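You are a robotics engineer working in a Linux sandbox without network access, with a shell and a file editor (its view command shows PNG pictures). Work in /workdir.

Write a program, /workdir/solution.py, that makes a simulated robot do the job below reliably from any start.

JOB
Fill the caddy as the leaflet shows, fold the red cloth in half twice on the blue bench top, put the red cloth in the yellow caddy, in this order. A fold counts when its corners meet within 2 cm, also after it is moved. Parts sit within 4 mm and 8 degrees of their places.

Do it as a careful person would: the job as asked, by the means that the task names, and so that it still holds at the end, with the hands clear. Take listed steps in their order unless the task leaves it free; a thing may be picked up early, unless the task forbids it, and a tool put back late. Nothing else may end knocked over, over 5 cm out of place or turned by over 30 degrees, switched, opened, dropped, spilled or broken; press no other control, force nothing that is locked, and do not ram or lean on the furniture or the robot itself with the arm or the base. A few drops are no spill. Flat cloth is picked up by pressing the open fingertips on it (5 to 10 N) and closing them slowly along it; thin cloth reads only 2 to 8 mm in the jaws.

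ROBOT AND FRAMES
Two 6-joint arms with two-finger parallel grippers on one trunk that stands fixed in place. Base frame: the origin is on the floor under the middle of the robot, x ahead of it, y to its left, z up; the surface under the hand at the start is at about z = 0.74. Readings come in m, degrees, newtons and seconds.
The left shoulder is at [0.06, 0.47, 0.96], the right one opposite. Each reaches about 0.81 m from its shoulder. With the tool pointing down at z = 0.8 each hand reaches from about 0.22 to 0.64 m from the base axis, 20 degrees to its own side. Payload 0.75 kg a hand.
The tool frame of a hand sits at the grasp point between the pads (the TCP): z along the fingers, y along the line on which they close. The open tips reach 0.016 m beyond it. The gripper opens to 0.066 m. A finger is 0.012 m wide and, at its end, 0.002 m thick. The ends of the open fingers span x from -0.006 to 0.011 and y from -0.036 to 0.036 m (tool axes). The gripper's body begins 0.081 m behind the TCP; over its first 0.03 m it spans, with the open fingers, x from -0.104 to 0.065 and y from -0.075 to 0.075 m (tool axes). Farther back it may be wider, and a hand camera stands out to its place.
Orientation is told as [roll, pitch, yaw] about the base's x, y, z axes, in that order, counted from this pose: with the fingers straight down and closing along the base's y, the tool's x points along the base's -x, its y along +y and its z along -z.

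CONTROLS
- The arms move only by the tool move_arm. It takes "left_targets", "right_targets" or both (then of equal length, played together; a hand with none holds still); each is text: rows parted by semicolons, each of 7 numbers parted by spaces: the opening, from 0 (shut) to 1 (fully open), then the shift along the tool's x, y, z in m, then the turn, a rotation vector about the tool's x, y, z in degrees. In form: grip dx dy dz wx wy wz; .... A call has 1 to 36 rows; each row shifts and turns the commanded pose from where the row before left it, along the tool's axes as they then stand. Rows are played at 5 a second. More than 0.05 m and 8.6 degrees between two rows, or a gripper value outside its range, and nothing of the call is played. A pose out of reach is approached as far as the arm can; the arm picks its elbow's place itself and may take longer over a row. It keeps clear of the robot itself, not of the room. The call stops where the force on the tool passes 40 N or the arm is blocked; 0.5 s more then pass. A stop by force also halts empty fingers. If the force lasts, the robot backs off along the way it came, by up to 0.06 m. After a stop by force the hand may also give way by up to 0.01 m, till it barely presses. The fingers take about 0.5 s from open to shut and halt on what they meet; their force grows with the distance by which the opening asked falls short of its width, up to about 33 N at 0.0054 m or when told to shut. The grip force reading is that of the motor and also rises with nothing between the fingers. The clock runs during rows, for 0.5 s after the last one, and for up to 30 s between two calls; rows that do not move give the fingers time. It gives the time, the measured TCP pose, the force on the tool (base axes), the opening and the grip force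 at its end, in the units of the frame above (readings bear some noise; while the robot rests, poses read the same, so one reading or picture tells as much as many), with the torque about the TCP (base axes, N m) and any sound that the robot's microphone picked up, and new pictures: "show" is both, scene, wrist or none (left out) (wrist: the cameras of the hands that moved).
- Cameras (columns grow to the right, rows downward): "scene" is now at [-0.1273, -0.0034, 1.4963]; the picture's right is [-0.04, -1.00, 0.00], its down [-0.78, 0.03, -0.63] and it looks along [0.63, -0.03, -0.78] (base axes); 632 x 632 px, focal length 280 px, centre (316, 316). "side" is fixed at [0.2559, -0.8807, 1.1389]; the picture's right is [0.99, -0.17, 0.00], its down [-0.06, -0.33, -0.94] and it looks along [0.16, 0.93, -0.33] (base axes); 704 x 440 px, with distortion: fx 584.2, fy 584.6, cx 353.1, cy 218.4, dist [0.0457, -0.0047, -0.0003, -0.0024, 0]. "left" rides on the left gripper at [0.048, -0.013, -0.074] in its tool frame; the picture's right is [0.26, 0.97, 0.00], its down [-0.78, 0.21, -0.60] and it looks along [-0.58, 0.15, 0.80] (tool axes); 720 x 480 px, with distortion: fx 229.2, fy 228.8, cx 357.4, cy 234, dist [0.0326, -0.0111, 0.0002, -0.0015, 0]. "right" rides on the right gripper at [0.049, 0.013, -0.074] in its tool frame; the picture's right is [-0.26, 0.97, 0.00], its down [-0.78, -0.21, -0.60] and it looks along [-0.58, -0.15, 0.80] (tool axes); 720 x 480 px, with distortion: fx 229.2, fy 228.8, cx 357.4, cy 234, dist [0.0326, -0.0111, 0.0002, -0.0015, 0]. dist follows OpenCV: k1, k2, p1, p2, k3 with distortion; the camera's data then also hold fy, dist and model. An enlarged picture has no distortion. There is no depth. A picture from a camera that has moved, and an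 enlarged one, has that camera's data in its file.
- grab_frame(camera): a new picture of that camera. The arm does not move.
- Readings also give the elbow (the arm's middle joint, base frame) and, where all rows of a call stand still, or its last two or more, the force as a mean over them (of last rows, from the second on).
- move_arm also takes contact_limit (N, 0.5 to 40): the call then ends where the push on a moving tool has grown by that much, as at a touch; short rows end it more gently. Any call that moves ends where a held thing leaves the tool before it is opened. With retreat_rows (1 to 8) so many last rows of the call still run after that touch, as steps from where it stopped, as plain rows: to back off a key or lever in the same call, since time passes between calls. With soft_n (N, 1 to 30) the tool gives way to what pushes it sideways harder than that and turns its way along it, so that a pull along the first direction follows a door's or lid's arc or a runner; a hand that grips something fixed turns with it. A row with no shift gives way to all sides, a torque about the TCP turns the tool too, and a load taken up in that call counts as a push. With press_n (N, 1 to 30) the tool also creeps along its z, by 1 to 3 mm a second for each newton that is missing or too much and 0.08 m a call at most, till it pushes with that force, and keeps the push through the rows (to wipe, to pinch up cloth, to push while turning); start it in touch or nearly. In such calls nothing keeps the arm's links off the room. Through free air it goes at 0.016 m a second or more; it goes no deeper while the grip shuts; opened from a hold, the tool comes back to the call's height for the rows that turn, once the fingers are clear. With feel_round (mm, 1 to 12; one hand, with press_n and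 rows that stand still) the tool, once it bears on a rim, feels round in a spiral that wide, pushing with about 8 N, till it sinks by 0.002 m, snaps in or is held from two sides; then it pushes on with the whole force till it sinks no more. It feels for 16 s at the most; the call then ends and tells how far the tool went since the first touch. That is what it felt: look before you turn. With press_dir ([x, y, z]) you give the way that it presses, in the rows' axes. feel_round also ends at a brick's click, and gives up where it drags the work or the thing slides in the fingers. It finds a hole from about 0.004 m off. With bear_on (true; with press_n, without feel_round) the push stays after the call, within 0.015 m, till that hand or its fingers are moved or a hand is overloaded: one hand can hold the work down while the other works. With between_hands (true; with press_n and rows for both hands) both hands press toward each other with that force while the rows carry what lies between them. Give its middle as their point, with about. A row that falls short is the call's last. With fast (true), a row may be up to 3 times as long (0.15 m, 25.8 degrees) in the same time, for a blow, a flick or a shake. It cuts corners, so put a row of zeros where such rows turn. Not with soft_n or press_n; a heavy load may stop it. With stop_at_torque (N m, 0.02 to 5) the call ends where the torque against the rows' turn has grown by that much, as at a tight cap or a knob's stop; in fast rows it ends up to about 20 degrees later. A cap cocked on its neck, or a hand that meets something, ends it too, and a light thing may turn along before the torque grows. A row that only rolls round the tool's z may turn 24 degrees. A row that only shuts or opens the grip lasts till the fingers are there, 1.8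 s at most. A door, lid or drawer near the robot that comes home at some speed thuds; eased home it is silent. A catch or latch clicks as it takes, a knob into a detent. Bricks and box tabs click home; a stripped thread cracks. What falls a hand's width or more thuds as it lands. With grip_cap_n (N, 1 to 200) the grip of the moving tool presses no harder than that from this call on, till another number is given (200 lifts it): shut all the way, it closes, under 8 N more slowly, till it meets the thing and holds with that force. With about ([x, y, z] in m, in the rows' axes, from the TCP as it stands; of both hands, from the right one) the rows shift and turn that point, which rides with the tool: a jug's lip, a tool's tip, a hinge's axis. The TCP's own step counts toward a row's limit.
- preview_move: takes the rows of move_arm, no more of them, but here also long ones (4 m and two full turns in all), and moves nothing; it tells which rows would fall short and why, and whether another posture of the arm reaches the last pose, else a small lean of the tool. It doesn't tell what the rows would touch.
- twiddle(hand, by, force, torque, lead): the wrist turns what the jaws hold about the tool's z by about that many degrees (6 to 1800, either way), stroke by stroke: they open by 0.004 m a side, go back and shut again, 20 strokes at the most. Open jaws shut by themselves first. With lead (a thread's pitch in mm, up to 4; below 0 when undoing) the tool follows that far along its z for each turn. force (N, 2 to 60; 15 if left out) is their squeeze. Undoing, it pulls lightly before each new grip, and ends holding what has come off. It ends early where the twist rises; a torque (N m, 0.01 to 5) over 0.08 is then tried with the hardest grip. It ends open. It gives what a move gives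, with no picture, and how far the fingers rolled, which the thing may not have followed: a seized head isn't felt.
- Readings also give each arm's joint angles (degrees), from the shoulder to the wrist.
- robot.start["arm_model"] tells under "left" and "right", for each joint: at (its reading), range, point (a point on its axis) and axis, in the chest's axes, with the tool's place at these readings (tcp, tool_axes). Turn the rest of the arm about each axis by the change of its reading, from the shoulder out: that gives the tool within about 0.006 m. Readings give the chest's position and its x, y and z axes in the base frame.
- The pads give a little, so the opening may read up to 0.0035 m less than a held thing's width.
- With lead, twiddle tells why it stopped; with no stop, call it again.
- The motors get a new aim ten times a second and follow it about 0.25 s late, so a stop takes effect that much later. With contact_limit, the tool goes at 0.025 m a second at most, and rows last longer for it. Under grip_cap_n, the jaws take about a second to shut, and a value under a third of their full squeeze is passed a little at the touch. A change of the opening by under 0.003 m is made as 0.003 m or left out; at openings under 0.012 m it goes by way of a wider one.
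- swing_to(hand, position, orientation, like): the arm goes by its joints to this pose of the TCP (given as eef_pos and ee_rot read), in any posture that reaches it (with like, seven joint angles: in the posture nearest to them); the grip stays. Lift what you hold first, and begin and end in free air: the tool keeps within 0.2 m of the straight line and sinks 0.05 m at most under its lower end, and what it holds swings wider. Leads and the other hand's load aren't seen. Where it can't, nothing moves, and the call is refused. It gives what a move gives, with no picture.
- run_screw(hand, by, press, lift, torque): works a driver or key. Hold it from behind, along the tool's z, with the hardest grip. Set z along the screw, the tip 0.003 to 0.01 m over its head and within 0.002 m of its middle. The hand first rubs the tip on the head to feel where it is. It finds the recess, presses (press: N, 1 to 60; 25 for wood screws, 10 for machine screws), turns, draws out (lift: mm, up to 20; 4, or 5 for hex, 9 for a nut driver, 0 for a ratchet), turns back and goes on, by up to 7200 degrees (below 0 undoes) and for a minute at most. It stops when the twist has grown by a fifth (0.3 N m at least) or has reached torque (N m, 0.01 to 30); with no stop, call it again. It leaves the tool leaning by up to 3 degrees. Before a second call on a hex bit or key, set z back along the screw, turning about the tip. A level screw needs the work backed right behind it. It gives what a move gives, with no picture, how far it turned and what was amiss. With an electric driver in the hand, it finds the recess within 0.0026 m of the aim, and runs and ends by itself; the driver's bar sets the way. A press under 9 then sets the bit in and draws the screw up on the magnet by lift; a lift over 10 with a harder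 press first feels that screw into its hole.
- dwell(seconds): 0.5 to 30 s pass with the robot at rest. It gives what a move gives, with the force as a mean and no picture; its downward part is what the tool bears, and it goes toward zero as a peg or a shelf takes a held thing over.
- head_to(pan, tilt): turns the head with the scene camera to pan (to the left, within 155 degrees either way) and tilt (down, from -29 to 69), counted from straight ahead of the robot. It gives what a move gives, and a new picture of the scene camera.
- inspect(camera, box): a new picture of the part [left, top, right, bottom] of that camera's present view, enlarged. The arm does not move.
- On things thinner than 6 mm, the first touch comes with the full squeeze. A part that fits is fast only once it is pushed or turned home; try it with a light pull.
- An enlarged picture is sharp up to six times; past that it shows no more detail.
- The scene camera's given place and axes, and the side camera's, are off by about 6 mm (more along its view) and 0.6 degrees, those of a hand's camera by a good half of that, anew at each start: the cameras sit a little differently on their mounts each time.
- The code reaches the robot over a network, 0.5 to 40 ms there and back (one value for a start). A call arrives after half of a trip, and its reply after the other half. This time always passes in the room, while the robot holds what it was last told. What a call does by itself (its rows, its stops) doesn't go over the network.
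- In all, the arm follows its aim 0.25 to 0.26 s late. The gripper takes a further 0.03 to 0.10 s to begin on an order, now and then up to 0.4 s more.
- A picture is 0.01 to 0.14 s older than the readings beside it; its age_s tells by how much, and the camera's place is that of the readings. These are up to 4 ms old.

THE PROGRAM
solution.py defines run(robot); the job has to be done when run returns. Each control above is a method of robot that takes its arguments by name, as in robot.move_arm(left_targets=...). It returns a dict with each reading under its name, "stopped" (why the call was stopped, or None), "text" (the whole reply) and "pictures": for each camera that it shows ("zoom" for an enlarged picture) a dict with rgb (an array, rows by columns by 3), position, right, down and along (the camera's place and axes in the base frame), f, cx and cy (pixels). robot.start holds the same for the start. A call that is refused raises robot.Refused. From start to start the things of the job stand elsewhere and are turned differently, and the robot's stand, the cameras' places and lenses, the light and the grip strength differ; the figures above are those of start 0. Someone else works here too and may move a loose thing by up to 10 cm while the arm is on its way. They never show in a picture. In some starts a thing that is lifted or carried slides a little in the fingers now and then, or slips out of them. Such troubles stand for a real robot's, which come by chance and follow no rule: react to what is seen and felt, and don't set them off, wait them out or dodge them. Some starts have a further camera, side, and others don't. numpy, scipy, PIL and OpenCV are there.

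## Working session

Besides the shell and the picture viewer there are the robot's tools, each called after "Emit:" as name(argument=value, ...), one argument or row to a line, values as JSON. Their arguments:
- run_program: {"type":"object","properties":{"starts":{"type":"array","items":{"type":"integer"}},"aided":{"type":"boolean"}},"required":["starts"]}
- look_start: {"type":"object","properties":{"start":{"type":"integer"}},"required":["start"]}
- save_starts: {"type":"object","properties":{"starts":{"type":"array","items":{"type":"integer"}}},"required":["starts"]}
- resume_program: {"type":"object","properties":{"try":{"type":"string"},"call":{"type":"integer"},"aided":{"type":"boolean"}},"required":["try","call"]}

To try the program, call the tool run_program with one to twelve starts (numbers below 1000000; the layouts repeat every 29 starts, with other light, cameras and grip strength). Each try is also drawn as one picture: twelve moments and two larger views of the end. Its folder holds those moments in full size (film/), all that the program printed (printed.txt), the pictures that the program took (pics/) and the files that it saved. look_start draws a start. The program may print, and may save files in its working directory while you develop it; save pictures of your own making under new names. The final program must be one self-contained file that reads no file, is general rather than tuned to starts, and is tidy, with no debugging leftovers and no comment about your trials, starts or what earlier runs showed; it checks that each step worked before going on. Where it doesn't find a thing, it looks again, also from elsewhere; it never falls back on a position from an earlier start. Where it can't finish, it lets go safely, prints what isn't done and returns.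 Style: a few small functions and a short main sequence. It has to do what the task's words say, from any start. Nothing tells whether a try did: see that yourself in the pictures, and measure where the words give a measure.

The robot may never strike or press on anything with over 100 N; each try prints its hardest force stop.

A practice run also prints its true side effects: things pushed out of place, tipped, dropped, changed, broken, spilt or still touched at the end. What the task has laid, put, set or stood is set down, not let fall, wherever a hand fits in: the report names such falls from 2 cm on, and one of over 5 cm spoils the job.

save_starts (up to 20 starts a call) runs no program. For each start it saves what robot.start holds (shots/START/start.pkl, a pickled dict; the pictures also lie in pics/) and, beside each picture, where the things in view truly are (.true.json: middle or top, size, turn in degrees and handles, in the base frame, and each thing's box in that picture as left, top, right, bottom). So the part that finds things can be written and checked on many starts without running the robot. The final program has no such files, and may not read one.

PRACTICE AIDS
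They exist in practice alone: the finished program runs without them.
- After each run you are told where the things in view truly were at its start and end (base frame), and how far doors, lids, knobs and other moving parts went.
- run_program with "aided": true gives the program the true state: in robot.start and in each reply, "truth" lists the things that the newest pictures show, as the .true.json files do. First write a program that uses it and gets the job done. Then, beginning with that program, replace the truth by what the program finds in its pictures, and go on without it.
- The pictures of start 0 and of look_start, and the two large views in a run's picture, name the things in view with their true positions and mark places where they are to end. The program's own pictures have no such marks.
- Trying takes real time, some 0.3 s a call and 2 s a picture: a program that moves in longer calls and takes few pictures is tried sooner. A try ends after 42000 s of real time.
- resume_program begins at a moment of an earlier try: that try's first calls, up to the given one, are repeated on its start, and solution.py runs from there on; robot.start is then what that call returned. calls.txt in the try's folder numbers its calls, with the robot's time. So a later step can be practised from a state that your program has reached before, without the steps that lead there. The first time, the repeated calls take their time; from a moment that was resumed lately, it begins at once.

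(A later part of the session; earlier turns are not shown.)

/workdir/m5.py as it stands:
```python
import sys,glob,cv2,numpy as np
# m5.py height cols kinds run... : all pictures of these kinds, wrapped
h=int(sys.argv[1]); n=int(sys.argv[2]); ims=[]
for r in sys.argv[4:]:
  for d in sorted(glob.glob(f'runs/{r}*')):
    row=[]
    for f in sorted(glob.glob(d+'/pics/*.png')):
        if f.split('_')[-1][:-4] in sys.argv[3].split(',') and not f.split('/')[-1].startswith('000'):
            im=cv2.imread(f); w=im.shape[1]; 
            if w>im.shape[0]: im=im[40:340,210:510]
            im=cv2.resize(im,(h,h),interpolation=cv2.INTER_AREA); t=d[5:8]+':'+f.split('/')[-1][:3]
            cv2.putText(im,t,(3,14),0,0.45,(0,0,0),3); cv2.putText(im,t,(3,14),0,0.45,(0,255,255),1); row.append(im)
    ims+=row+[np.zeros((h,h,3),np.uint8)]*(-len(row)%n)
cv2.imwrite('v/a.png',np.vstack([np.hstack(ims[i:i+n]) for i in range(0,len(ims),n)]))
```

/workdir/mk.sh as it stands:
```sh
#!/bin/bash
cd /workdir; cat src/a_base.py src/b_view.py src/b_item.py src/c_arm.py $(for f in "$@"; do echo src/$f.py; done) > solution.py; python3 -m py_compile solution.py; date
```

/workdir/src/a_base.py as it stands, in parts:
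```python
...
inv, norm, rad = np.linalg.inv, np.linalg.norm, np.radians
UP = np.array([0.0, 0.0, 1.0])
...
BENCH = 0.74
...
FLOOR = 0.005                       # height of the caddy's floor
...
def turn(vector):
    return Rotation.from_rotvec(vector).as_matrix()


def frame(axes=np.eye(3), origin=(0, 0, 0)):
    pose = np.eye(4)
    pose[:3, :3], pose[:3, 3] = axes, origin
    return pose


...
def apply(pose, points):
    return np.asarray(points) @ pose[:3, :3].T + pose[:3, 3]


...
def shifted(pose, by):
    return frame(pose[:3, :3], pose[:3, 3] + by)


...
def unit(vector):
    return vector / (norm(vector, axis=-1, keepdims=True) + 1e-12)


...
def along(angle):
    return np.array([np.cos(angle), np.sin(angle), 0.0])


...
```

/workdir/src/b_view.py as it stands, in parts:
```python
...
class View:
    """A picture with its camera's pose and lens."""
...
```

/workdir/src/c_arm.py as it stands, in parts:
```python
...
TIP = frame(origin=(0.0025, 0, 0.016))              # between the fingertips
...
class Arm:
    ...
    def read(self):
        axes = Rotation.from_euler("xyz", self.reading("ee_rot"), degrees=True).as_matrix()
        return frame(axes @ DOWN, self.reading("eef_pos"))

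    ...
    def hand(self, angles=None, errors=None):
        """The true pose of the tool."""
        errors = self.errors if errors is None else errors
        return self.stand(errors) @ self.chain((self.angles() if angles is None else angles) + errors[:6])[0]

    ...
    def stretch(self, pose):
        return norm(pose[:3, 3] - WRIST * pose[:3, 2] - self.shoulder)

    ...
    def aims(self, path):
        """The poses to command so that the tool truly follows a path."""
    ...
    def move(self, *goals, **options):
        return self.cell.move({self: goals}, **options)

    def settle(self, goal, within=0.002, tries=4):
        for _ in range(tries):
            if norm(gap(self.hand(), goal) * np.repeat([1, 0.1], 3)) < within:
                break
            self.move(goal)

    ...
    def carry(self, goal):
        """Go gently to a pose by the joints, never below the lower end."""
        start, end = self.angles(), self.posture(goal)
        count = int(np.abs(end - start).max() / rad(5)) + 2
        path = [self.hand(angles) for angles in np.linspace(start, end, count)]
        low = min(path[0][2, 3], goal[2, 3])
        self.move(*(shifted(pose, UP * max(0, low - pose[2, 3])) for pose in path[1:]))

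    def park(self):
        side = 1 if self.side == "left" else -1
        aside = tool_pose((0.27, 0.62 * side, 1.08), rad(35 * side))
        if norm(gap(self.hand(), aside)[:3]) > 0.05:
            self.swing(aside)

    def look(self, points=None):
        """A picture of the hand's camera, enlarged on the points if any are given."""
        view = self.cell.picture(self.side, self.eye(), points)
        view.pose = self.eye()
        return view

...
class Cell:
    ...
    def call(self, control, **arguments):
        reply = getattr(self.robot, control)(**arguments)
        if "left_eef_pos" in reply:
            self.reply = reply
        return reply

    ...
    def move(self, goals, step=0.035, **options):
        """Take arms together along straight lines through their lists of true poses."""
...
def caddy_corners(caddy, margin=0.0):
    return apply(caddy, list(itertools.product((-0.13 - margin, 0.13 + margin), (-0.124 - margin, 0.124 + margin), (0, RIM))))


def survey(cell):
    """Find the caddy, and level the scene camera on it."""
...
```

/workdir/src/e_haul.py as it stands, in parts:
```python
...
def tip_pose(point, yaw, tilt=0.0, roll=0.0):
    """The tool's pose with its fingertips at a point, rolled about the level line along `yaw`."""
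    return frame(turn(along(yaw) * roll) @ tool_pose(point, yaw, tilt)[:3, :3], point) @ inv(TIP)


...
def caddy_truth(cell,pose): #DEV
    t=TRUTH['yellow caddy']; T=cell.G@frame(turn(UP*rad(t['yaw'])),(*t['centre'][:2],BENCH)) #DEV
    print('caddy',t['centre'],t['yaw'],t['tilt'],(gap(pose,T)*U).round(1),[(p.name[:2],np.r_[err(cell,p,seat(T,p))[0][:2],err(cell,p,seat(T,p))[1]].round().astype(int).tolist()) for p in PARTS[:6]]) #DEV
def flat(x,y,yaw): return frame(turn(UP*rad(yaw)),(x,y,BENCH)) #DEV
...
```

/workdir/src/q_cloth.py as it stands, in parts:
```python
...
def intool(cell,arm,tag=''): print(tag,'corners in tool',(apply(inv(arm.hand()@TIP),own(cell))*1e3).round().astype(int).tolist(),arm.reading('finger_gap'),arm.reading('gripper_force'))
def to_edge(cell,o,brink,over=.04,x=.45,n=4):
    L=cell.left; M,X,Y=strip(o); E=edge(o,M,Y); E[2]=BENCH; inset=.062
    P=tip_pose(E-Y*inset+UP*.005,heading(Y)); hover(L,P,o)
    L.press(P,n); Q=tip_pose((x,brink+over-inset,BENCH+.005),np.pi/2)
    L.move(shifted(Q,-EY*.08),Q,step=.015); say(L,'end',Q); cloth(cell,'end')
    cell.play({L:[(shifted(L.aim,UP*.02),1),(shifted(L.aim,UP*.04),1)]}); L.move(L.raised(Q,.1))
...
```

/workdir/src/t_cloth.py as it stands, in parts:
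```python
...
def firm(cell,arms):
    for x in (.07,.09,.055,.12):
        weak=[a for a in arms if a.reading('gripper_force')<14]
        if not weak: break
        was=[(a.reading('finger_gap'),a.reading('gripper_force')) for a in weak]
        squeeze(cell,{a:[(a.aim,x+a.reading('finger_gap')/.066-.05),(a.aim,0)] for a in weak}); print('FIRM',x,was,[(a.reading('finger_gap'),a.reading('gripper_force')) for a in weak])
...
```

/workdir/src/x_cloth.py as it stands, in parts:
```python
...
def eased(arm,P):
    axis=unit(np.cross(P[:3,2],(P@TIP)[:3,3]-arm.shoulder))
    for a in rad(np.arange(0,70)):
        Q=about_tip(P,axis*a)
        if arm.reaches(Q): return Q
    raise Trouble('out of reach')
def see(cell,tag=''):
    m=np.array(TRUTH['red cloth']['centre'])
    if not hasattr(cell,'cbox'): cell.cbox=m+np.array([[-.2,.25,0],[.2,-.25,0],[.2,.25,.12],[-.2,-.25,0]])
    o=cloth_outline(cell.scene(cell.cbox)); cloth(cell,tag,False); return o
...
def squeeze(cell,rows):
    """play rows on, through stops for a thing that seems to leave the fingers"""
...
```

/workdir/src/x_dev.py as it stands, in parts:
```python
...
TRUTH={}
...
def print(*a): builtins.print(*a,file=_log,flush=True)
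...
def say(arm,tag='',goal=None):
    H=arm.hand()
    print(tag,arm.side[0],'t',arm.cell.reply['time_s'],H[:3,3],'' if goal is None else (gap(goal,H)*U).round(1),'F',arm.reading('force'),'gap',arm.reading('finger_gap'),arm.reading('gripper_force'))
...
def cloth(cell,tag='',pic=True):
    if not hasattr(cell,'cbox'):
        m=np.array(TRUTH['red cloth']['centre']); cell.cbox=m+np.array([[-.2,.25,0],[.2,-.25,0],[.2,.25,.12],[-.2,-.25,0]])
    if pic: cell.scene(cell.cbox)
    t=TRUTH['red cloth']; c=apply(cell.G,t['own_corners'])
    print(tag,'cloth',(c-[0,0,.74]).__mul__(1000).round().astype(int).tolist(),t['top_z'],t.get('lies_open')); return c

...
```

```bash
cd /workdir; cut -c1-260 runs/065*/log.txt; python3 m5.py 300 6 zoom 065
```

```text
JOB 0 051_start23 {'state': '043_start23', 'f': 'haul_test'}
Traceback (most recent call last):
  File "solution.py", line 1054, in run
    try: f(robot)
         ~^^^^^^^
  File "solution.py", line 1310, in run
    globals()[kw.pop('f')](cell,**kw)
    ~~~~~~~~~~~~~~~~~~~~~~^^^^^^^^^^^
  File "solution.py", line 1303, in haul_test
    home=cell.caddy; caddy_truth(cell,home) #DEV
                     ~~~~~~~~~~~^^^^^^^^^^^
  File "solution.py", line 1299, in caddy_truth
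    t=TRUTH['yellow caddy']; T=cell.G@frame(turn(UP*rad(t['yaw'])),(*t['centre'][:2],BENCH)) #DEV
      ~~~~~^^^^^^^^^^^^^^^^
KeyError: 'yellow caddy'
Traceback (most recent call last):
  File "/workdir/m5.py", line 14, in <module>
    cv2.imwrite('v/a.png',np.vstack([np.hstack(ims[i:i+n]) for i in range(0,len(ims),n)]))
                          ~~~~~~~~~^^^^^^^^^^^^^^^^^^^^^^^^^^^^^^^^^^^^^^^^^^^^^^^^^^^^^^
ValueError: need at least one array to concatenate
```

View /workdir/v/a.png

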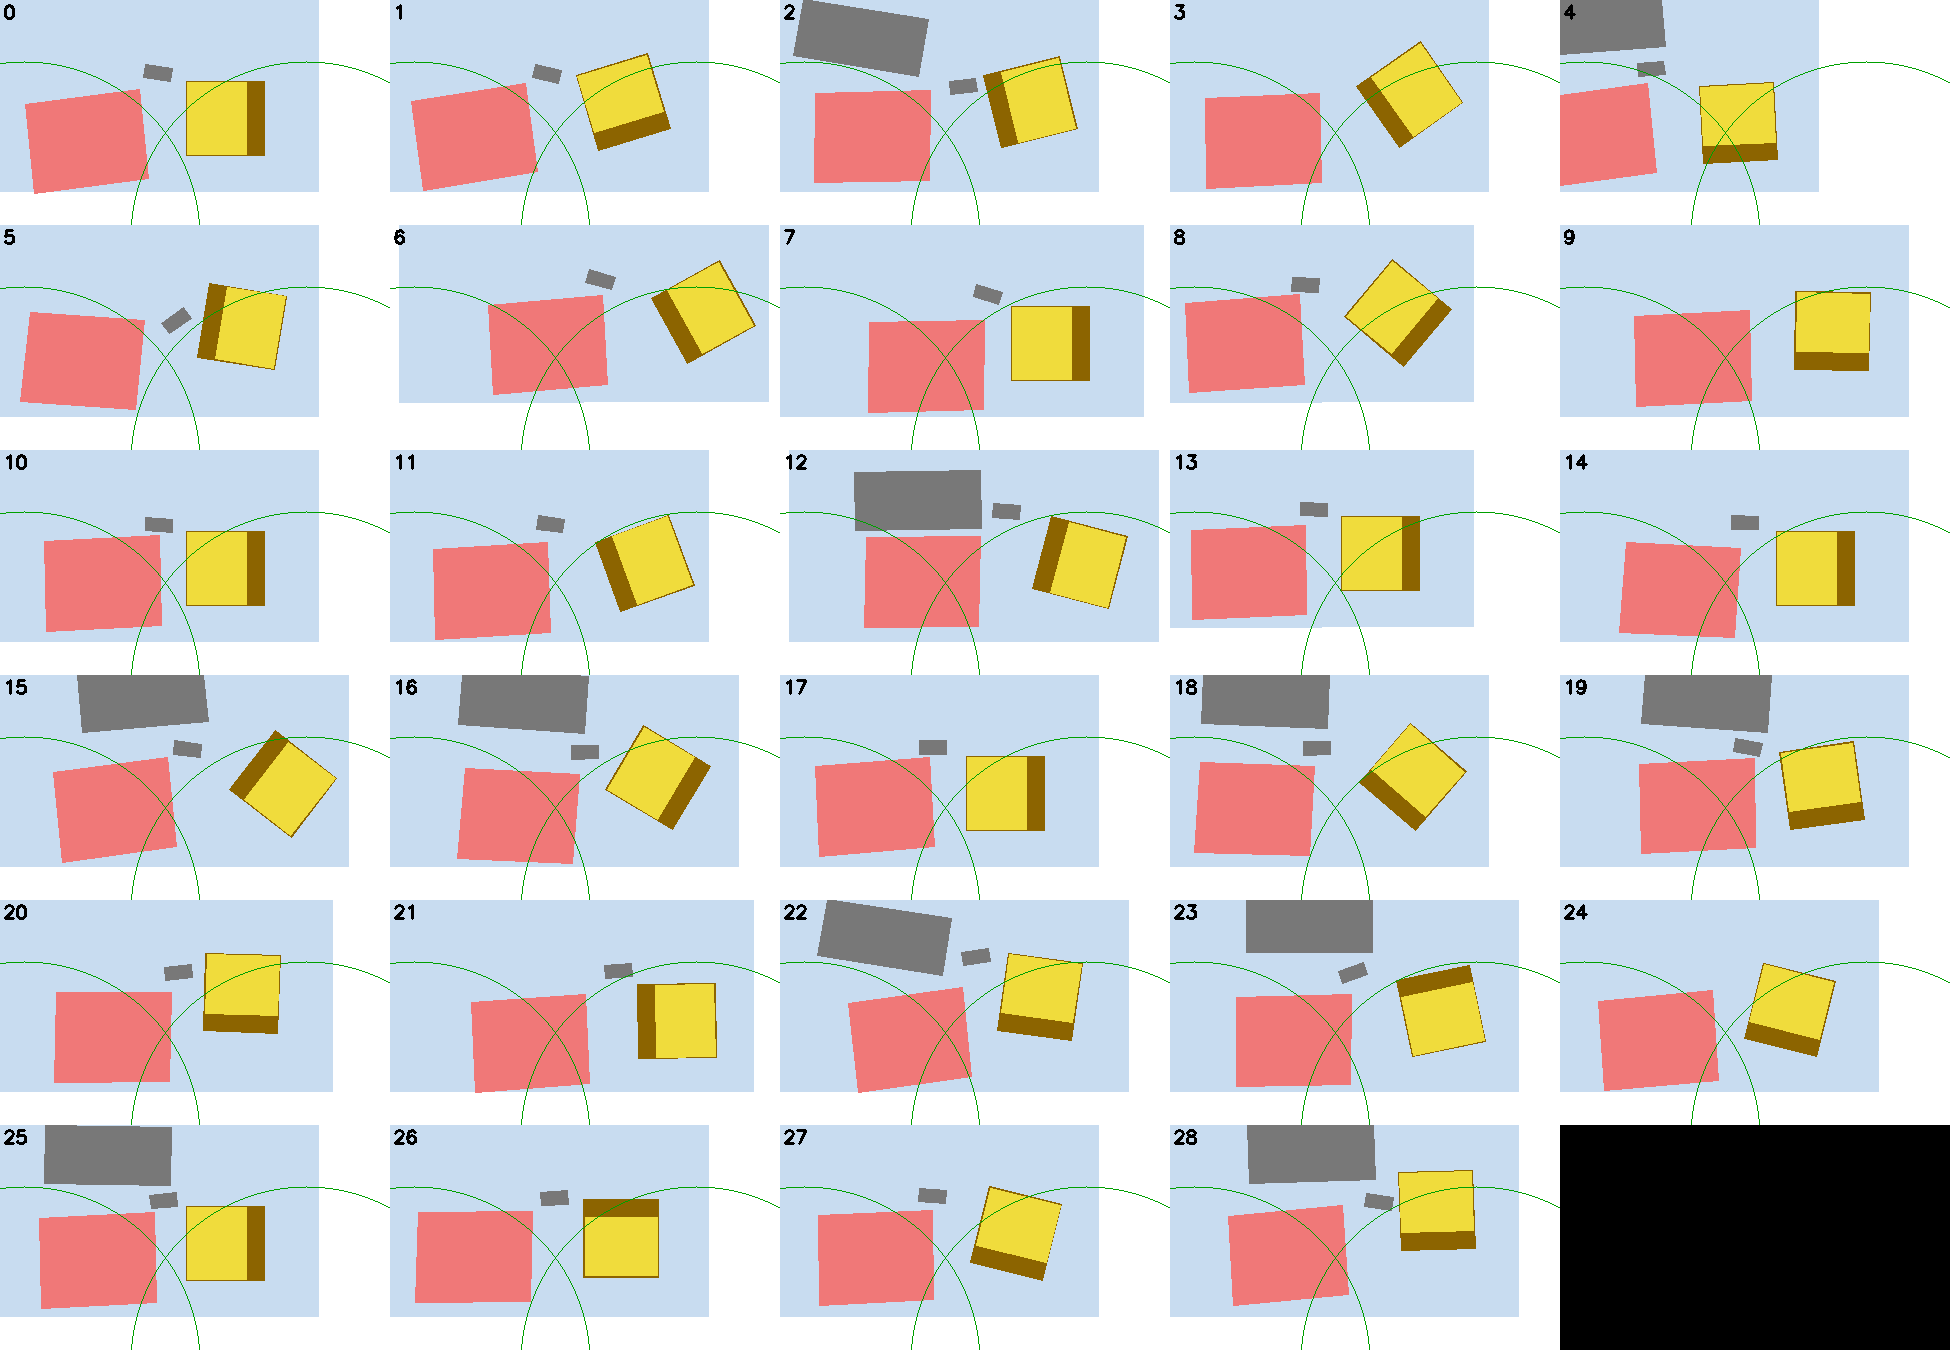

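```bash
cd /workdir; sed -i 's/^import sys,glob,cv2,numpy as np/import sys,glob,cv2,os,numpy as np\ncv2.imwrite("v\/a.png",np.zeros((8,8,3),np.uint8))/' m5.py
sed -i 's/home=cell.caddy; caddy_truth/survey(cell); print(list(TRUTH)); home=cell.caddy; caddy_truth/' src/e_haul.py; rm -f q/*; ./mk.sh d_fill x_dev x_cloth e_haul r4
```

```text
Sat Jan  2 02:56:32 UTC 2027
```

Emit:
resume_program(
  try="051_start23",
  call=534,
  aided=true,
)

```text
start 23: the program ran to its end; ended at 606 s after 3 calls; force stops 0; side effects: none; picture: runs/066_start23/film.png
truly, at the start (base frame, m): red capped bottle middle [0.268, -0.536, 0.782], turned 158.0 degrees; green capped bottle middle [0.476, -0.12, 0.782], turned 154.0 degrees; blue capped bottle middle [0.276, -0.342, 0.782], turned -62.0 degrees; purple capped bottle middle [0.237, -0.421, 0.782], turned -87.0 degrees; small spirit bottle middle [0.385, -0.136, 0.785], turned 146.0 degrees; thermometer case middle [0.615, -0.082, 0.807], turned -71.0 degrees; black labelling marker middle [0.599, -0.037, 0.807], turned -71.0 degrees; red cloth middle [0.385, 0.134, 0.741], its own corners [[0.227, 0.329, 0.741], [0.236, -0.053, 0.742], [0.534, -0.055, 0.741], [0.526, 0.327, 0.741]], 100% lying open; blue bench top top [0.56, 0.005, 0.74], turned -90.0 degrees; yellow caddy top [0.453, -0.36, 0.745], turned 12.0 degrees; pen stand middle [0.607, -0.06, 0.755], turned -71.0 degrees; yellow caddy middle [0.48, -0.354, 0.757], turned 12.0 degrees; leaflet middle [0.773, 0.085, 0.873], turned -90.0 degrees
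truly, at the end (base frame, m): red capped bottle middle [0.597, -0.43, 0.787], turned 13.0 degrees; green capped bottle middle [0.588, -0.384, 0.787], turned 12.0 degrees; blue capped bottle middle [0.578, -0.338, 0.787], turned 11.0 degrees; purple capped bottle middle [0.569, -0.292, 0.787], turned 12.0 degrees; small spirit bottle middle [0.561, -0.256, 0.789], turned 12.0 degrees; thermometer case middle [0.538, -0.231, 0.807], turned -70.0 degrees; black labelling marker middle [0.599, -0.037, 0.807], turned -71.0 degrees; red cloth middle [0.327, 0.131, 0.744], its own corners [[0.26, 0.233, 0.743], [0.256, 0.223, 0.743], [0.262, 0.219, 0.746], [0.268, 0.221, 0.741]], 27% lying open; blue bench top top [0.56, 0.005, 0.74], turned -90.0 degrees; yellow caddy top [0.452, -0.36, 0.745], turned 12.0 degrees
```

```bash
cd /workdir; cut -c1-260 runs/066*/log.txt; python3 m5.py 300 6 zoom 066
```

```text
JOB 0 051_start23 {'state': '043_start23', 'f': 'haul_test'}
['red capped bottle', 'green capped bottle', 'blue capped bottle', 'purple capped bottle', 'small spirit bottle', 'thermometer case', 'black labelling marker', 'red cloth', 'blue bench topT', 'yellow caddyT']
Traceback (most recent call last):
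  File "solution.py", line 1054, in run
    try: f(robot)
         ~^^^^^^^
  File "solution.py", line 1310, in run
    globals()[kw.pop('f')](cell,**kw)
    ~~~~~~~~~~~~~~~~~~~~~~^^^^^^^^^^^
  File "solution.py", line 1303, in haul_test
    survey(cell); print(list(TRUTH)); home=cell.caddy; caddy_truth(cell,home) #DEV
                                                       ~~~~~~~~~~~^^^^^^^^^^^
  File "solution.py", line 1299, in caddy_truth
    t=TRUTH['yellow caddy']; T=cell.G@frame(turn(UP*rad(t['yaw'])),(*t['centre'][:2],BENCH)) #DEV
      ~~~~~^^^^^^^^^^^^^^^^
KeyError: 'yellow caddy'
```

View /workdir/v/a.png

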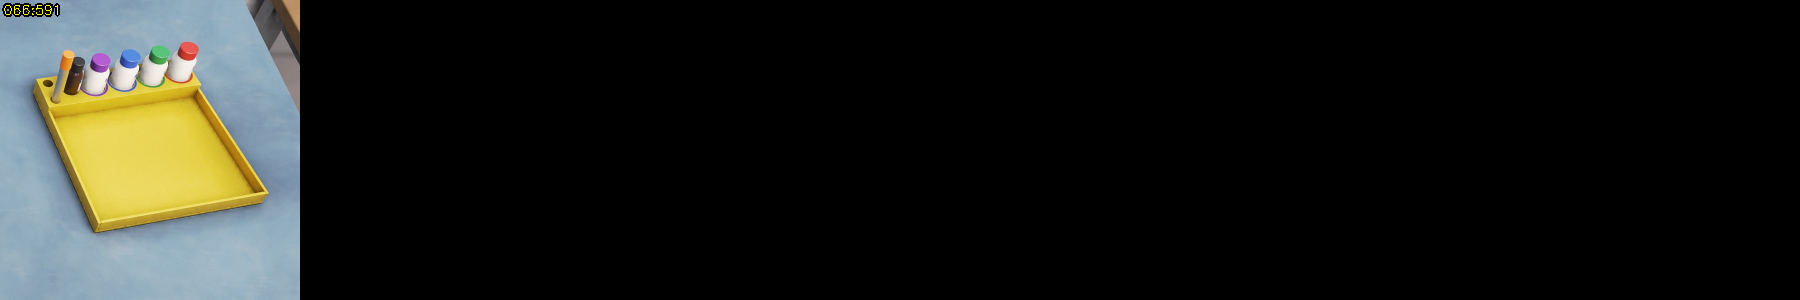

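```bash
cd /workdir; python3 - <<'E'
s=open('src/e_haul.py').read()
s=s.replace("t=TRUTH['yellow caddy']; T=cell.G@frame(turn(UP*rad(t['yaw'])),(*t['centre'][:2],BENCH))","t=TRUTH['yellow caddyT']; T=cell.G@frame(turn(UP*rad(t['yaw'])),(*t['top'][:2],BENCH))@frame(origin=(.028,0,0))").replace("t['centre'],t['yaw'],t['tilt'],","t['top'],t['yaw'],").replace("print(list(TRUTH)); ","")
open('src/e_haul.py','w').write(s)
E
rm -f q/*; ./mk.sh d_fill x_dev x_cloth e_haul r4
```

```text
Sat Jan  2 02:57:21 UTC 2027
```

Emit:
resume_program(
  try="051_start23",
  call=534,
  aided=true,
)

```text
start 23: the program ran to its end; ended at 713 s after 86 calls; force stops 0; side effects: caddy is still touched; picture: runs/067_start23/film.png
truly, at the start (base frame, m): red capped bottle middle [0.268, -0.536, 0.782], turned 158.0 degrees; green capped bottle middle [0.476, -0.12, 0.782], turned 154.0 degrees; blue capped bottle middle [0.276, -0.342, 0.782], turned -62.0 degrees; purple capped bottle middle [0.237, -0.421, 0.782], turned -87.0 degrees; small spirit bottle middle [0.385, -0.136, 0.785], turned 146.0 degrees; thermometer case middle [0.615, -0.082, 0.807], turned -71.0 degrees; black labelling marker middle [0.599, -0.037, 0.807], turned -71.0 degrees; red cloth middle [0.385, 0.134, 0.741], its own corners [[0.227, 0.329, 0.741], [0.236, -0.053, 0.742], [0.534, -0.055, 0.741], [0.526, 0.327, 0.741]], 100% lying open; blue bench top top [0.56, 0.005, 0.74], turned -90.0 degrees; yellow caddy top [0.453, -0.36, 0.745], turned 12.0 degrees; pen stand middle [0.607, -0.06, 0.755], turned -71.0 degrees; yellow caddy middle [0.48, -0.354, 0.757], turned 12.0 degrees; leaflet middle [0.773, 0.085, 0.873], turned -90.0 degrees
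truly, at the end (base frame, m): red capped bottle middle [0.505, -0.238, 0.788], turned -6.0 degrees; green capped bottle middle [0.51, -0.191, 0.788], turned -7.0 degrees; blue capped bottle middle [0.516, -0.144, 0.788], turned -8.0 degrees; purple capped bottle middle [0.521, -0.097, 0.788], turned -8.0 degrees; small spirit bottle middle [0.525, -0.061, 0.79], turned -7.0 degrees; thermometer case middle [0.511, -0.029, 0.808], turned -87.0 degrees; black labelling marker middle [0.599, -0.037, 0.807], turned -71.0 degrees; red cloth middle [0.327, 0.131, 0.744], its own corners [[0.26, 0.233, 0.743], [0.256, 0.223, 0.743], [0.262, 0.219, 0.746], [0.268, 0.221, 0.741]], 27% lying open; blue bench top top [0.56, 0.005, 0.74], turned -90.0 degrees; yellow caddy top [0.389, -0.126, 0.746], turned -6.0 degrees; yellow caddy middle [0.417, -0.129, 0.758], turned -6.0 degrees; pen stand middle [0.607, -0.06, 0.755], turned -71.0 degrees
```

```bash
cd /workdir; cut -c1-260 runs/067*/log.txt; python3 m5.py 300 6 zoom 067
```

```text
JOB 0 051_start23 {'state': '043_start23', 'f': 'haul_test'}
caddy [0.452, -0.36, 0.745] 12.0 [-2.9  0.6  0.   0.   0.   0.4] [('pu', [0, 0, 0]), ('bl', [0, 0, 1]), ('gr', [0, 0, 0]), ('re', [1, 0, -1]), ('sp', [0, 0, 0]), ('th', [-1, 1, 82])]
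haul 38 [-0.037 -0.122  0.028] [0. 0.]
calib right 121
wall r t 614.7 [ 0.476 -0.469  0.766] [-2.7  0.6 -2.4  0.   0.5 -0.2] F [-0.4, -0.3, 6.0] gap 0.0037 22.9
hauled r t 617.8 [ 0.498 -0.448  0.77 ] [ 2.9 -2.9  1.9 -0.  -0.4 -3. ] F [-9.3, -2.2, 0.5] gap 0.0082 22.7
caddy [0.426, -0.356, 0.747] 37.0 [ 48.1  22.9   0.    0.    0.  -22.2] [('pu', [0, 0, 0]), ('bl', [0, 0, 1]), ('gr', [2, 0, 0]), ('re', [2, 0, -1]), ('sp', [1, 0, 0]), ('th', [0, 0, 82])]
hauled r t 621.0 [ 0.527 -0.305  0.766] [-1.9 -0.2 -2.   0.1  0.3 -0.4] F [4.0, -0.2, 3.6] gap 0.0088 22.5
caddy [0.398, -0.34, 0.745] 107.0 [-10.4  49.1   0.    0.    0.  -21.1] [('pu', [-1, -1, 1]), ('bl', [-1, 0, 1]), ('gr', [-1, 1, 0]), ('re', [-1, 1, -1]), ('sp', [-1, -1, 1]), ('th', [-2, -1, 82])]
hauled r t 624.0 [ 0.503 -0.226  0.766] [-3.   3.3 -1.9 -0.3  0.3  1.9] F [-14.7, -5.8, -1.0] gap 0.01 22.8
caddy [0.432, -0.344, 0.745] 156.0 [-47.9  29.7   0.    0.    0.  -22.2] [('pu', [1, 1, 0]), ('bl', [0, 1, 1]), ('gr', [0, 1, 0]), ('re', [-1, 2, -1]), ('sp', [0, 0, 0]), ('th', [1, -1, 82])]
caddy [0.432, -0.344, 0.745] 156.0 [-0.3  0.4  0.   0.   0.   0.1] [('pu', [1, 1, 0]), ('bl', [0, 1, 1]), ('gr', [-1, 1, 0]), ('re', [-1, 2, -1]), ('sp', [0, 0, 0]), ('th', [0, -1, 82])]
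haul 7 [-0.128  0.073  0.028] [90.  0.]
calib right 163
wall r t 641.6 [ 0.502 -0.441  0.768] [-0.8 -1.2  0.   0.1 -0.4 -0.5] F [-3.7, 0.2, 5.8] gap 0.0037 22.7
hauled r t 642.5 [ 0.545 -0.436  0.768] [-0.3  1.4  0.3 -0.1  0.2 -0.2] F [-15.9, -0.2, 3.5] gap 0.0037 23.2
caddy [0.461, -0.348, 0.745] 163.0 [-0.4  2.9  0.   0.   0.  -0.3] [('pu', [0, 0, 0]), ('bl', [0, 0, 1]), ('gr', [0, 0, 0]), ('re', [0, 0, -1]), ('sp', [0, 0, 0]), ('th', [0, -1, 81])]
hauled r t 643.6 [ 0.587 -0.433  0.768] [ 0.2 -0.5  0.2  0.2  0.  -0.7] F [-20.8, -0.4, 8.3] gap 0.0037 22.9
caddy [0.492, -0.354, 0.745] 170.0 [ 1.9  3.1  0.   0.   0.  -0.8] [('pu', [1, -1, 1]), ('bl', [0, -1, 1]), ('gr', [-1, -1, 0]), ('re', [-1, 0, -1]), ('sp', [0, -2, 1]), ('th', [0, -1, 82])]
hauled r t 644.5 [ 0.624 -0.428  0.768] [-0.9 -1.4  0.4 -0.1 -0.  -0.3] F [-23.5, -1.4, 7.2] gap 0.0039 22.9
caddy [0.518, -0.361, 0.745] 177.0 [-0.4  2.4  0.   0.   0.  -1.2] [('pu', [0, 1, 0]), ('bl', [-1, 1, 1]), ('gr', [-1, 1, 0]), ('re', [-1, 1, -1]), ('sp', [-1, 1, 0]), ('th', [-1, 1, 81])]
caddy [0.519, -0.361, 0.745] 177.0 [-1.4  1.6  0.   0.   0.  -0.2] [('pu', [1, 1, 0]), ('bl', [0, 1, 1]), ('gr', [0, 1, 0]), ('re', [0, 2, -1]), ('sp', [0, 1, 0]), ('th', [0, 0, 81])]
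haul 27 [-0.128 -0.064  0.031] [-90.  30.]
calib right 46
wall r t 661.5 [ 0.63  -0.291  0.766] [-3.6  1.3 -5.4  0.1  0.8  0.3] F [-12.8, -3.3, 5.2] gap 0.0037 23.0
hauled r t 663.9 [ 0.552 -0.348  0.769] [-1.3 -0.6 -2.2 -0.4 -0.4  1.6] F [14.0, 0.0, -8.1] gap 0.006 23.2
caddy [0.429, -0.397, 0.747] 166.0 [  1.3 -27.9   0.    0.    0.   11.2] [('pu', [1, 1, 2]), ('bl', [0, 1, 1]), ('gr', [0, 0, 0]), ('re', [0, 1, 0]), ('sp', [0, 0, 1]), ('th', [1, 0, 81])]
hauled r t 666.4 [ 0.498 -0.463  0.772] [-1.4 -0.4  0.8 -0.5 -0.1  0.6] F [9.3, -2.5, -7.3] gap 0.0099 23.3
caddy [0.379, -0.424, 0.749] 122.0 [-36.4 -37.8   0.    0.    0.   20. ] [('pu', [2, -1, 2]), ('bl', [0, -1, 1]), ('gr', [0, 0, 0]), ('re', [0, 0, 0]), ('sp', [0, 0, 1]), ('th', [0, -2, 81])]
TEXT 668.0 right hand out of reach, approached as far as the arm can: row 3 (row 3: joint 4 at its end (1 is at the shoulder); short by 0.006 m and 3.0 degrees)
hauled r t 668.0 [ 0.464 -0.483  0.771] [72.   9.2 -0.5  0.2  0.5 30.5] F [8.7, -4.6, -7.6] gap 0.0107 23.5
caddy [0.361, -0.42, 0.748] 108.0 [-48.2 -30.9   0.    0.    0.   51.5] [('pu', [2, -1, 1]), ('bl', [1, -1, 1]), ('gr', [2, -1, 0]), ('re', [2, -1, -1]), ('sp', [1, -1, 0]), ('th', [1, -1, 81])]
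caddy [0.364, -0.412, 0.745] 110.0 [-0.9  0.7  0.   0.   0.  -0.5] [('pu', [3, 1, 1]), ('bl', [2, 0, 1]), ('gr', [2, 0, 0]), ('re', [2, 0, -1]), ('sp', [1, 1, 0]), ('th', [1, 2, 81])]
haul 33 [-0.083 -0.122  0.028] [0. 0.]
calib right 93
wall r t 685.0 [ 0.506 -0.409  0.765] [-1.4  0.1 -2.7  0.   0.1  0.3] F [-0.7, 0.4, 7.2] gap 0.0037 23.0
hauled r t 687.8 [ 0.421 -0.503  0.765] [-1.2  1.3 -3.2 -0.2  0.5  3.2] F [9.9, -0.5, -7.4] gap 0.0094 23.0
caddy [0.31, -0.424, 0.745] 72.0 [-62.9 -24.7   0.    0.    0.   25.4] [('pu', [1, -1, 1]), ('bl', [0, -1, 1]), ('gr', [1, 0, 0]), ('re', [1, 0, 0]), ('sp', [0, 0, 0]), ('th', [0, 1, 81])]
hauled r t 690.8 [ 0.331 -0.416  0.767] [ 1.4 -1.5 -0.9  0.1 -0.  -2.2] F [-7.5, -2.6, -2.5] gap 0.007 23.1
caddy [0.349, -0.297, 0.747] 11.0 [-25.9  13.    0.    0.    0.   10.8] [('pu', [0, -1, 1]), ('bl', [0, -2, 1]), ('gr', [0, -1, 0]), ('re', [0, -1, -1]), ('sp', [1, 0, 0]), ('th', [1, -1, 80])]
hauled r t 693.5 [ 0.34  -0.224  0.772] [ 2.2 -2.2  4.1  0.1 -0.  -2.4] F [-6.9, -9.0, 0.4] gap 0.0048 23.2
caddy [0.397, -0.124, 0.75] -7.0 [ 15.3 -15.2   0.    0.    0.   -7.2] [('pu', [-3, 1, 2]), ('bl', [-2, 1, 2]), ('gr', [-1, 1, 1]), ('re', [-1, 1, 0]), ('sp', [-2, 2, 1]), ('th', [-3, 1, 81])]
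caddy [0.397, -0.124, 0.745] -8.0 [-0.9  0.1  0.   0.   0.  -0.4] [('pu', [0, -2, 1]), ('bl', [-1, -2, 1]), ('gr', [0, -1, 0]), ('re', [-1, -1, -1]), ('sp', [1, -2, 0]), ('th', [2, -1, 80])]
haul 3 [-0.128 -0.068  0.028] [90.  0.]
calib right 151
wall r t 711.1 [ 0.3   -0.166  0.766] [-0.3 -0.5 -2.1 -0.2  0.3 -0.4] F [-3.1, -3.8, 5.0] gap 0.0037 23.1
hauled r t 711.9 [ 0.299 -0.168  0.766] [ 2.8 -1.2 -1.9 -0.2  0.  -1.6] F [7.9, 7.6, -7.9] gap 0.0041 22.7
caddy [0.396, -0.125, 0.745] -7.0 [ 6.2 -8.3  0.   0.   0.  -3.3] [('pu', [0, 0, 2]), ('bl', [0, 0, 1]), ('gr', [1, 0, 0]), ('re', [1, 0, 0]), ('sp', [1, 0, 0]), ('th', [1, 0, 80])]
hauled r t 712.6 [ 0.292 -0.169  0.767] [ 0.2 -1.6 -0.8 -0.2  0.2 -0.5] F [9.5, 7.0, -8.3] gap 0.0049 22.7
caddy [0.389, -0.126, 0.746] -6.0 [  7.4 -16.7   0.    0.    0.   -6.2] [('pu', [-1, -1, 2]), ('bl', [0, 0, 2]), ('gr', [0, 0, 1]), ('re', [1, 0, 0]), ('sp', [0, 0, 1]), ('th', [-1, 0, 81])]
h[part[-1]]) #DEV
    ~~~~~~~~^^^^^^^^^^^^^^^^^^^^^^^^^^^^^^^^^
  File "solution.py", line 538, in move
    return self.cell.move({self: goals}, **options)
           ~~~~~~~~~~~~~~^^^^^^^^^^^^^^^^^^^^^^^^^^
  File "solution.py", line 703, in move
    return self.play({arm: [(aim, arm.grip) for aim in arm.aims(path)] for arm, path in paths.items()}, **options)
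           ~~~~~~~~~^^^^^^^^^^^^^^^^^^^^^^^^^^^^^^^^^^^^^^^^^^^^^^^^^^^^^^^^^^^^^^^^^^^^^^^^^^^^^^^^^^^^^^^^^^^^^^
  File "solution.py", line 683, in play
    for first in range(0, len(texts[arm]), 36):
                                    ^^^
UnboundLocalError: cannot access local variable 'arm' where it is not associated with a value
```

View /workdir/v/a.png

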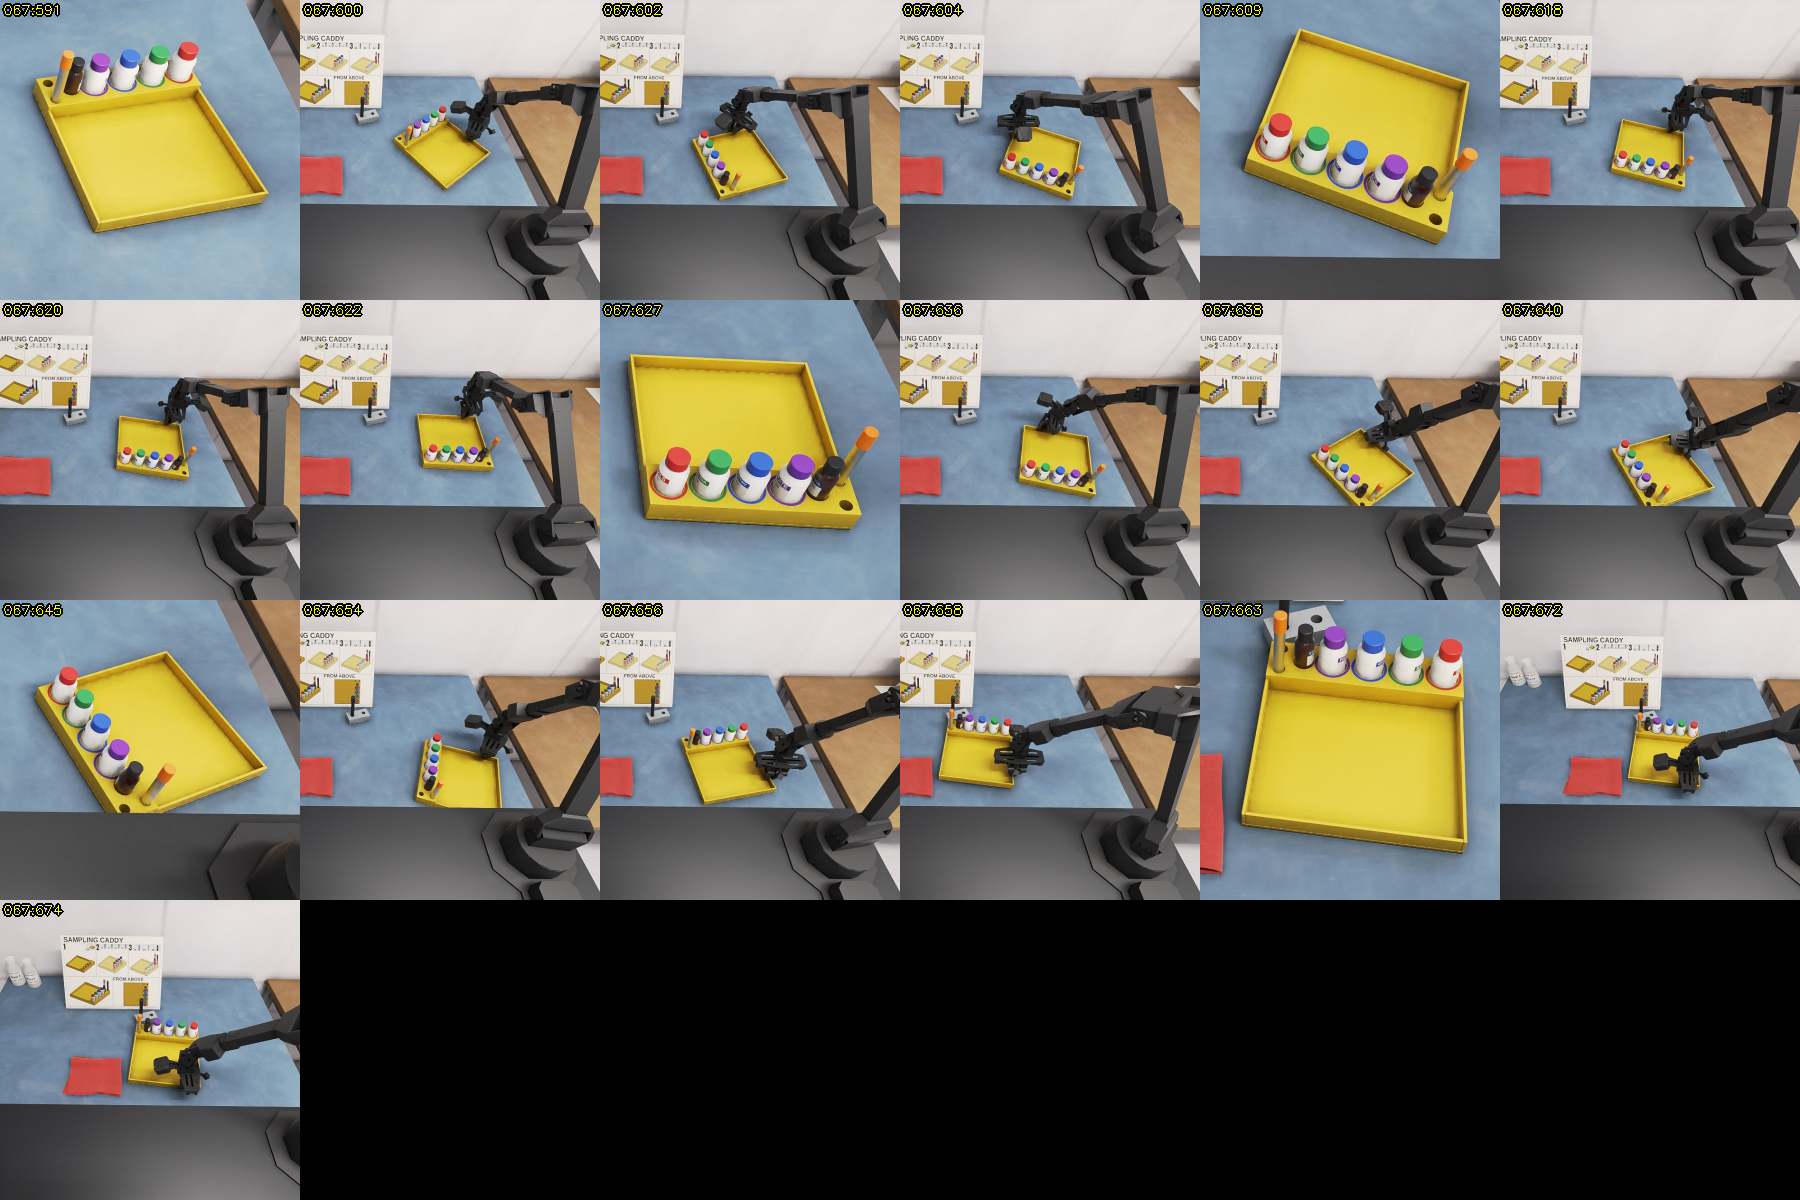

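```bash
cd /workdir; grep -n "swing_to\|head_to" runs/067_start23/calls.txt | tail -n 8
cat > src/p_cloth.py <<'E'
def corner_grip(cell,x,brink,roll=45,psi=45,out=.015):
    L=cell.left; across=tip_pose((0,0,0),rad(psi),0,-rad(roll))[:3,1]*-1; f=along(rad(-20))
    def pose(back,z,w): return tip_pose(np.array([x,brink+out,BENCH+z])-f*back+across*w/2,rad(psi),0,-rad(roll))
    L.carry(pose(.055,.06,.066)); L.move(pose(.055,-.028,.066),step=.02); L.move(pose(0,-.028,.066),step=.015); L.settle(pose(0,-.028,.066)); say(L,'under',pose(0,-.028,.066)); L.look()
    ws=np.linspace(.066,.016,9)[1:]; zs=np.linspace(-.028,.002,9)[1:]
    squeeze(cell,{L:list(zip(L.aims([pose(0,z,w) for z,w in zip(zs,ws)]),ws/.066))})
    squeeze(cell,{L:[(L.aim,0),(L.aim,0)]}); firm(cell,[L]); say(L,'shut'); L.look(); cloth(cell,'shut'); intool(cell,L)
def carry_in(cell,middle,off=.008,more=15):
    L=cell.left; T=L.hand()@TIP; p=T[:3,3]; v=(middle-p)*[1,1,0]; d=unit(v); length=norm(v)+.118; print('d',d,length)
    def at(F,s,z,lean=0): return F@frame(turn(np.cross(d,UP)*rad(lean))@T[:3,:3],-v+d*s+UP*z)@inv(TIP)
    A=frame(origin=(*middle[:2],BENCH)); B=cell.caddy@frame(origin=(-.028-off,0,FLOOR))
    arc=[(0,.05),(.1,.25),(.3,.55),(.55,.8),(.8,.97),(.9,1.2)]
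    L.move(*[at(A,s*length*.85,z*length,more*z) for s,z in arc],step=.02); cloth(cell,'hang'); intool(cell,L)
    cell.lenses['scene']=View(cell.call('head_to',pan=0,tilt=50)['pictures']['scene']); cell.cbox=np.r_[caddy_corners(cell.caddy,.03),caddy_corners(cell.caddy,.0)+UP*.16]
    way=[eased(L,at(B,s*length,z*length,more*min(z,1))) for s,z in [(.3,1.55),(.85,1.45),(.88,1.1),(.85,.98),(.75,.9),(.55,.72),(.33,.5),(.13,.27),(0,.07)]]
    print([round(L.stretch(P),3) for P in way],[round(np.degrees(np.arccos(-P[2,2]))) for P in way])
    L.move(eased(L,shifted(at(A,.76*length,1.55*length,more),-EY*.1)),way[0],way[1],way[2]); cloth(cell,'over'); print((apply(inv(cell.caddy),TRUTH['red cloth']['corners'])*1e3).round().tolist())
    L.move(*way[3:5],step=.015); cloth(cell,'touch')
    L.move(*way[5:7],step=.015); cloth(cell,'half')
    L.move(*way[7:],step=.015); say(L,'laid',way[-1]); cloth(cell,'laid'); rel(cell,'laid'); L.look()
    squeeze(cell,{L:[(L.aim,.2),(L.aim,.3)]}); L.look(); P=L.hand(); L.move(shifted(P,-d*.025+UP*.005),shifted(P,-d*.05+UP*.03),shifted(P,-d*.06+UP*.12),step=.015); L.park(); cloth(cell,'in'); rel(cell,'in')
    print('in caddy',(apply(inv(cell.caddy),own(cell))*1e3).round().tolist(),(apply(inv(cell.caddy),apply(cell.G,TRUTH['red cloth']['corners']))*1e3).round().tolist())
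def lay_test(cell,a=.028,**k):
    survey(cell); cell.cbox=np.array([[.22,.3,.74],[.5,0,.74]]); o=see(cell)
    brink=apply(cell.G,[.4,.005+.615,.74])[1]; L=cell.left
    to_edge(cell,o,brink,x=.42)
    cell.lenses['scene']=View(cell.call('head_to',pan=30,tilt=50)['pictures']['scene']); cell.cbox=np.array([[.3,.72,.7],[.55,.35,.74],[.45,.6,1.0],[.3,.35,.74]])
    cloth(cell,'slid'); rel(cell,'slid'); middle=apply(cell.G,TRUTH['red cloth']['corners']).mean(0)
    corner_grip(cell,own(cell)[:,0].min()+a,brink); carry_in(cell,middle,**k)
E
echo "[('067_start23',dict(state='043_start23',f='lay_test'))]" > queue.txt; rm -f q/*; ./mk.sh d_fill x_dev x_cloth w_cloth t_cloth q_cloth p_cloth r4
```

```text
572:572 652.1 s head_to
574:574 656.1 s swing_to
589:589 674.9 s swing_to
590:590 675.9 s head_to
592:592 679.8 s swing_to
607:607 700.1 s swing_to
608:608 701.1 s head_to
610:610 705.4 s swing_to
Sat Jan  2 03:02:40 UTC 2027
```

Emit:
resume_program(
  try="067_start23",
  call=607,
  aided=true,
)

```text
start 23: the program ran to its end; ended at 756 s after 42 calls; force stops 0; side effects: none; picture: runs/068_start23/film.png
truly, at the start (base frame, m): red capped bottle middle [0.268, -0.536, 0.782], turned 158.0 degrees; green capped bottle middle [0.476, -0.12, 0.782], turned 154.0 degrees; blue capped bottle middle [0.276, -0.342, 0.782], turned -62.0 degrees; purple capped bottle middle [0.237, -0.421, 0.782], turned -87.0 degrees; small spirit bottle middle [0.385, -0.136, 0.785], turned 146.0 degrees; thermometer case middle [0.615, -0.082, 0.807], turned -71.0 degrees; black labelling marker middle [0.599, -0.037, 0.807], turned -71.0 degrees; red cloth middle [0.385, 0.134, 0.741], its own corners [[0.227, 0.329, 0.741], [0.236, -0.053, 0.742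], [0.534, -0.055, 0.741], [0.526, 0.327, 0.741]], 100% lying open; blue bench top top [0.56, 0.005, 0.74], turned -90.0 degrees; yellow caddy top [0.453, -0.36, 0.745], turned 12.0 degrees; pen stand middle [0.607, -0.06, 0.755], turned -71.0 degrees; yellow caddy middle [0.48, -0.354, 0.757], turned 12.0 degrees; leaflet middle [0.773, 0.085, 0.873], turned -90.0 degrees
truly, at the end (base frame, m): red capped bottle middle [0.511, -0.239, 0.787], turned -7.0 degrees; green capped bottle middle [0.517, -0.192, 0.787], turned -8.0 degrees; blue capped bottle middle [0.524, -0.145, 0.787], turned -9.0 degrees; purple capped bottle middle [0.53, -0.098, 0.787], turned -9.0 degrees; small spirit bottle middle [0.534, -0.062, 0.789], turned -8.0 degrees; thermometer case middle [0.52, -0.03, 0.807], turned -88.0 degrees; black labelling marker middle [0.599, -0.037, 0.807], turned -71.0 degrees; red cloth middle [0.399, -0.138, 0.754], its own corners [[0.353, -0.035, 0.747], [0.351, -0.041, 0.748], [0.354, -0.047, 0.75], [0.361, -0.052, 0.746]], 26% lying open; blue bench top top [0.56, 0.005, 0.74], turned -90.0 degrees; yellow caddy top [0.397, -0.124, 0.745], turned -8.0 degrees
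```

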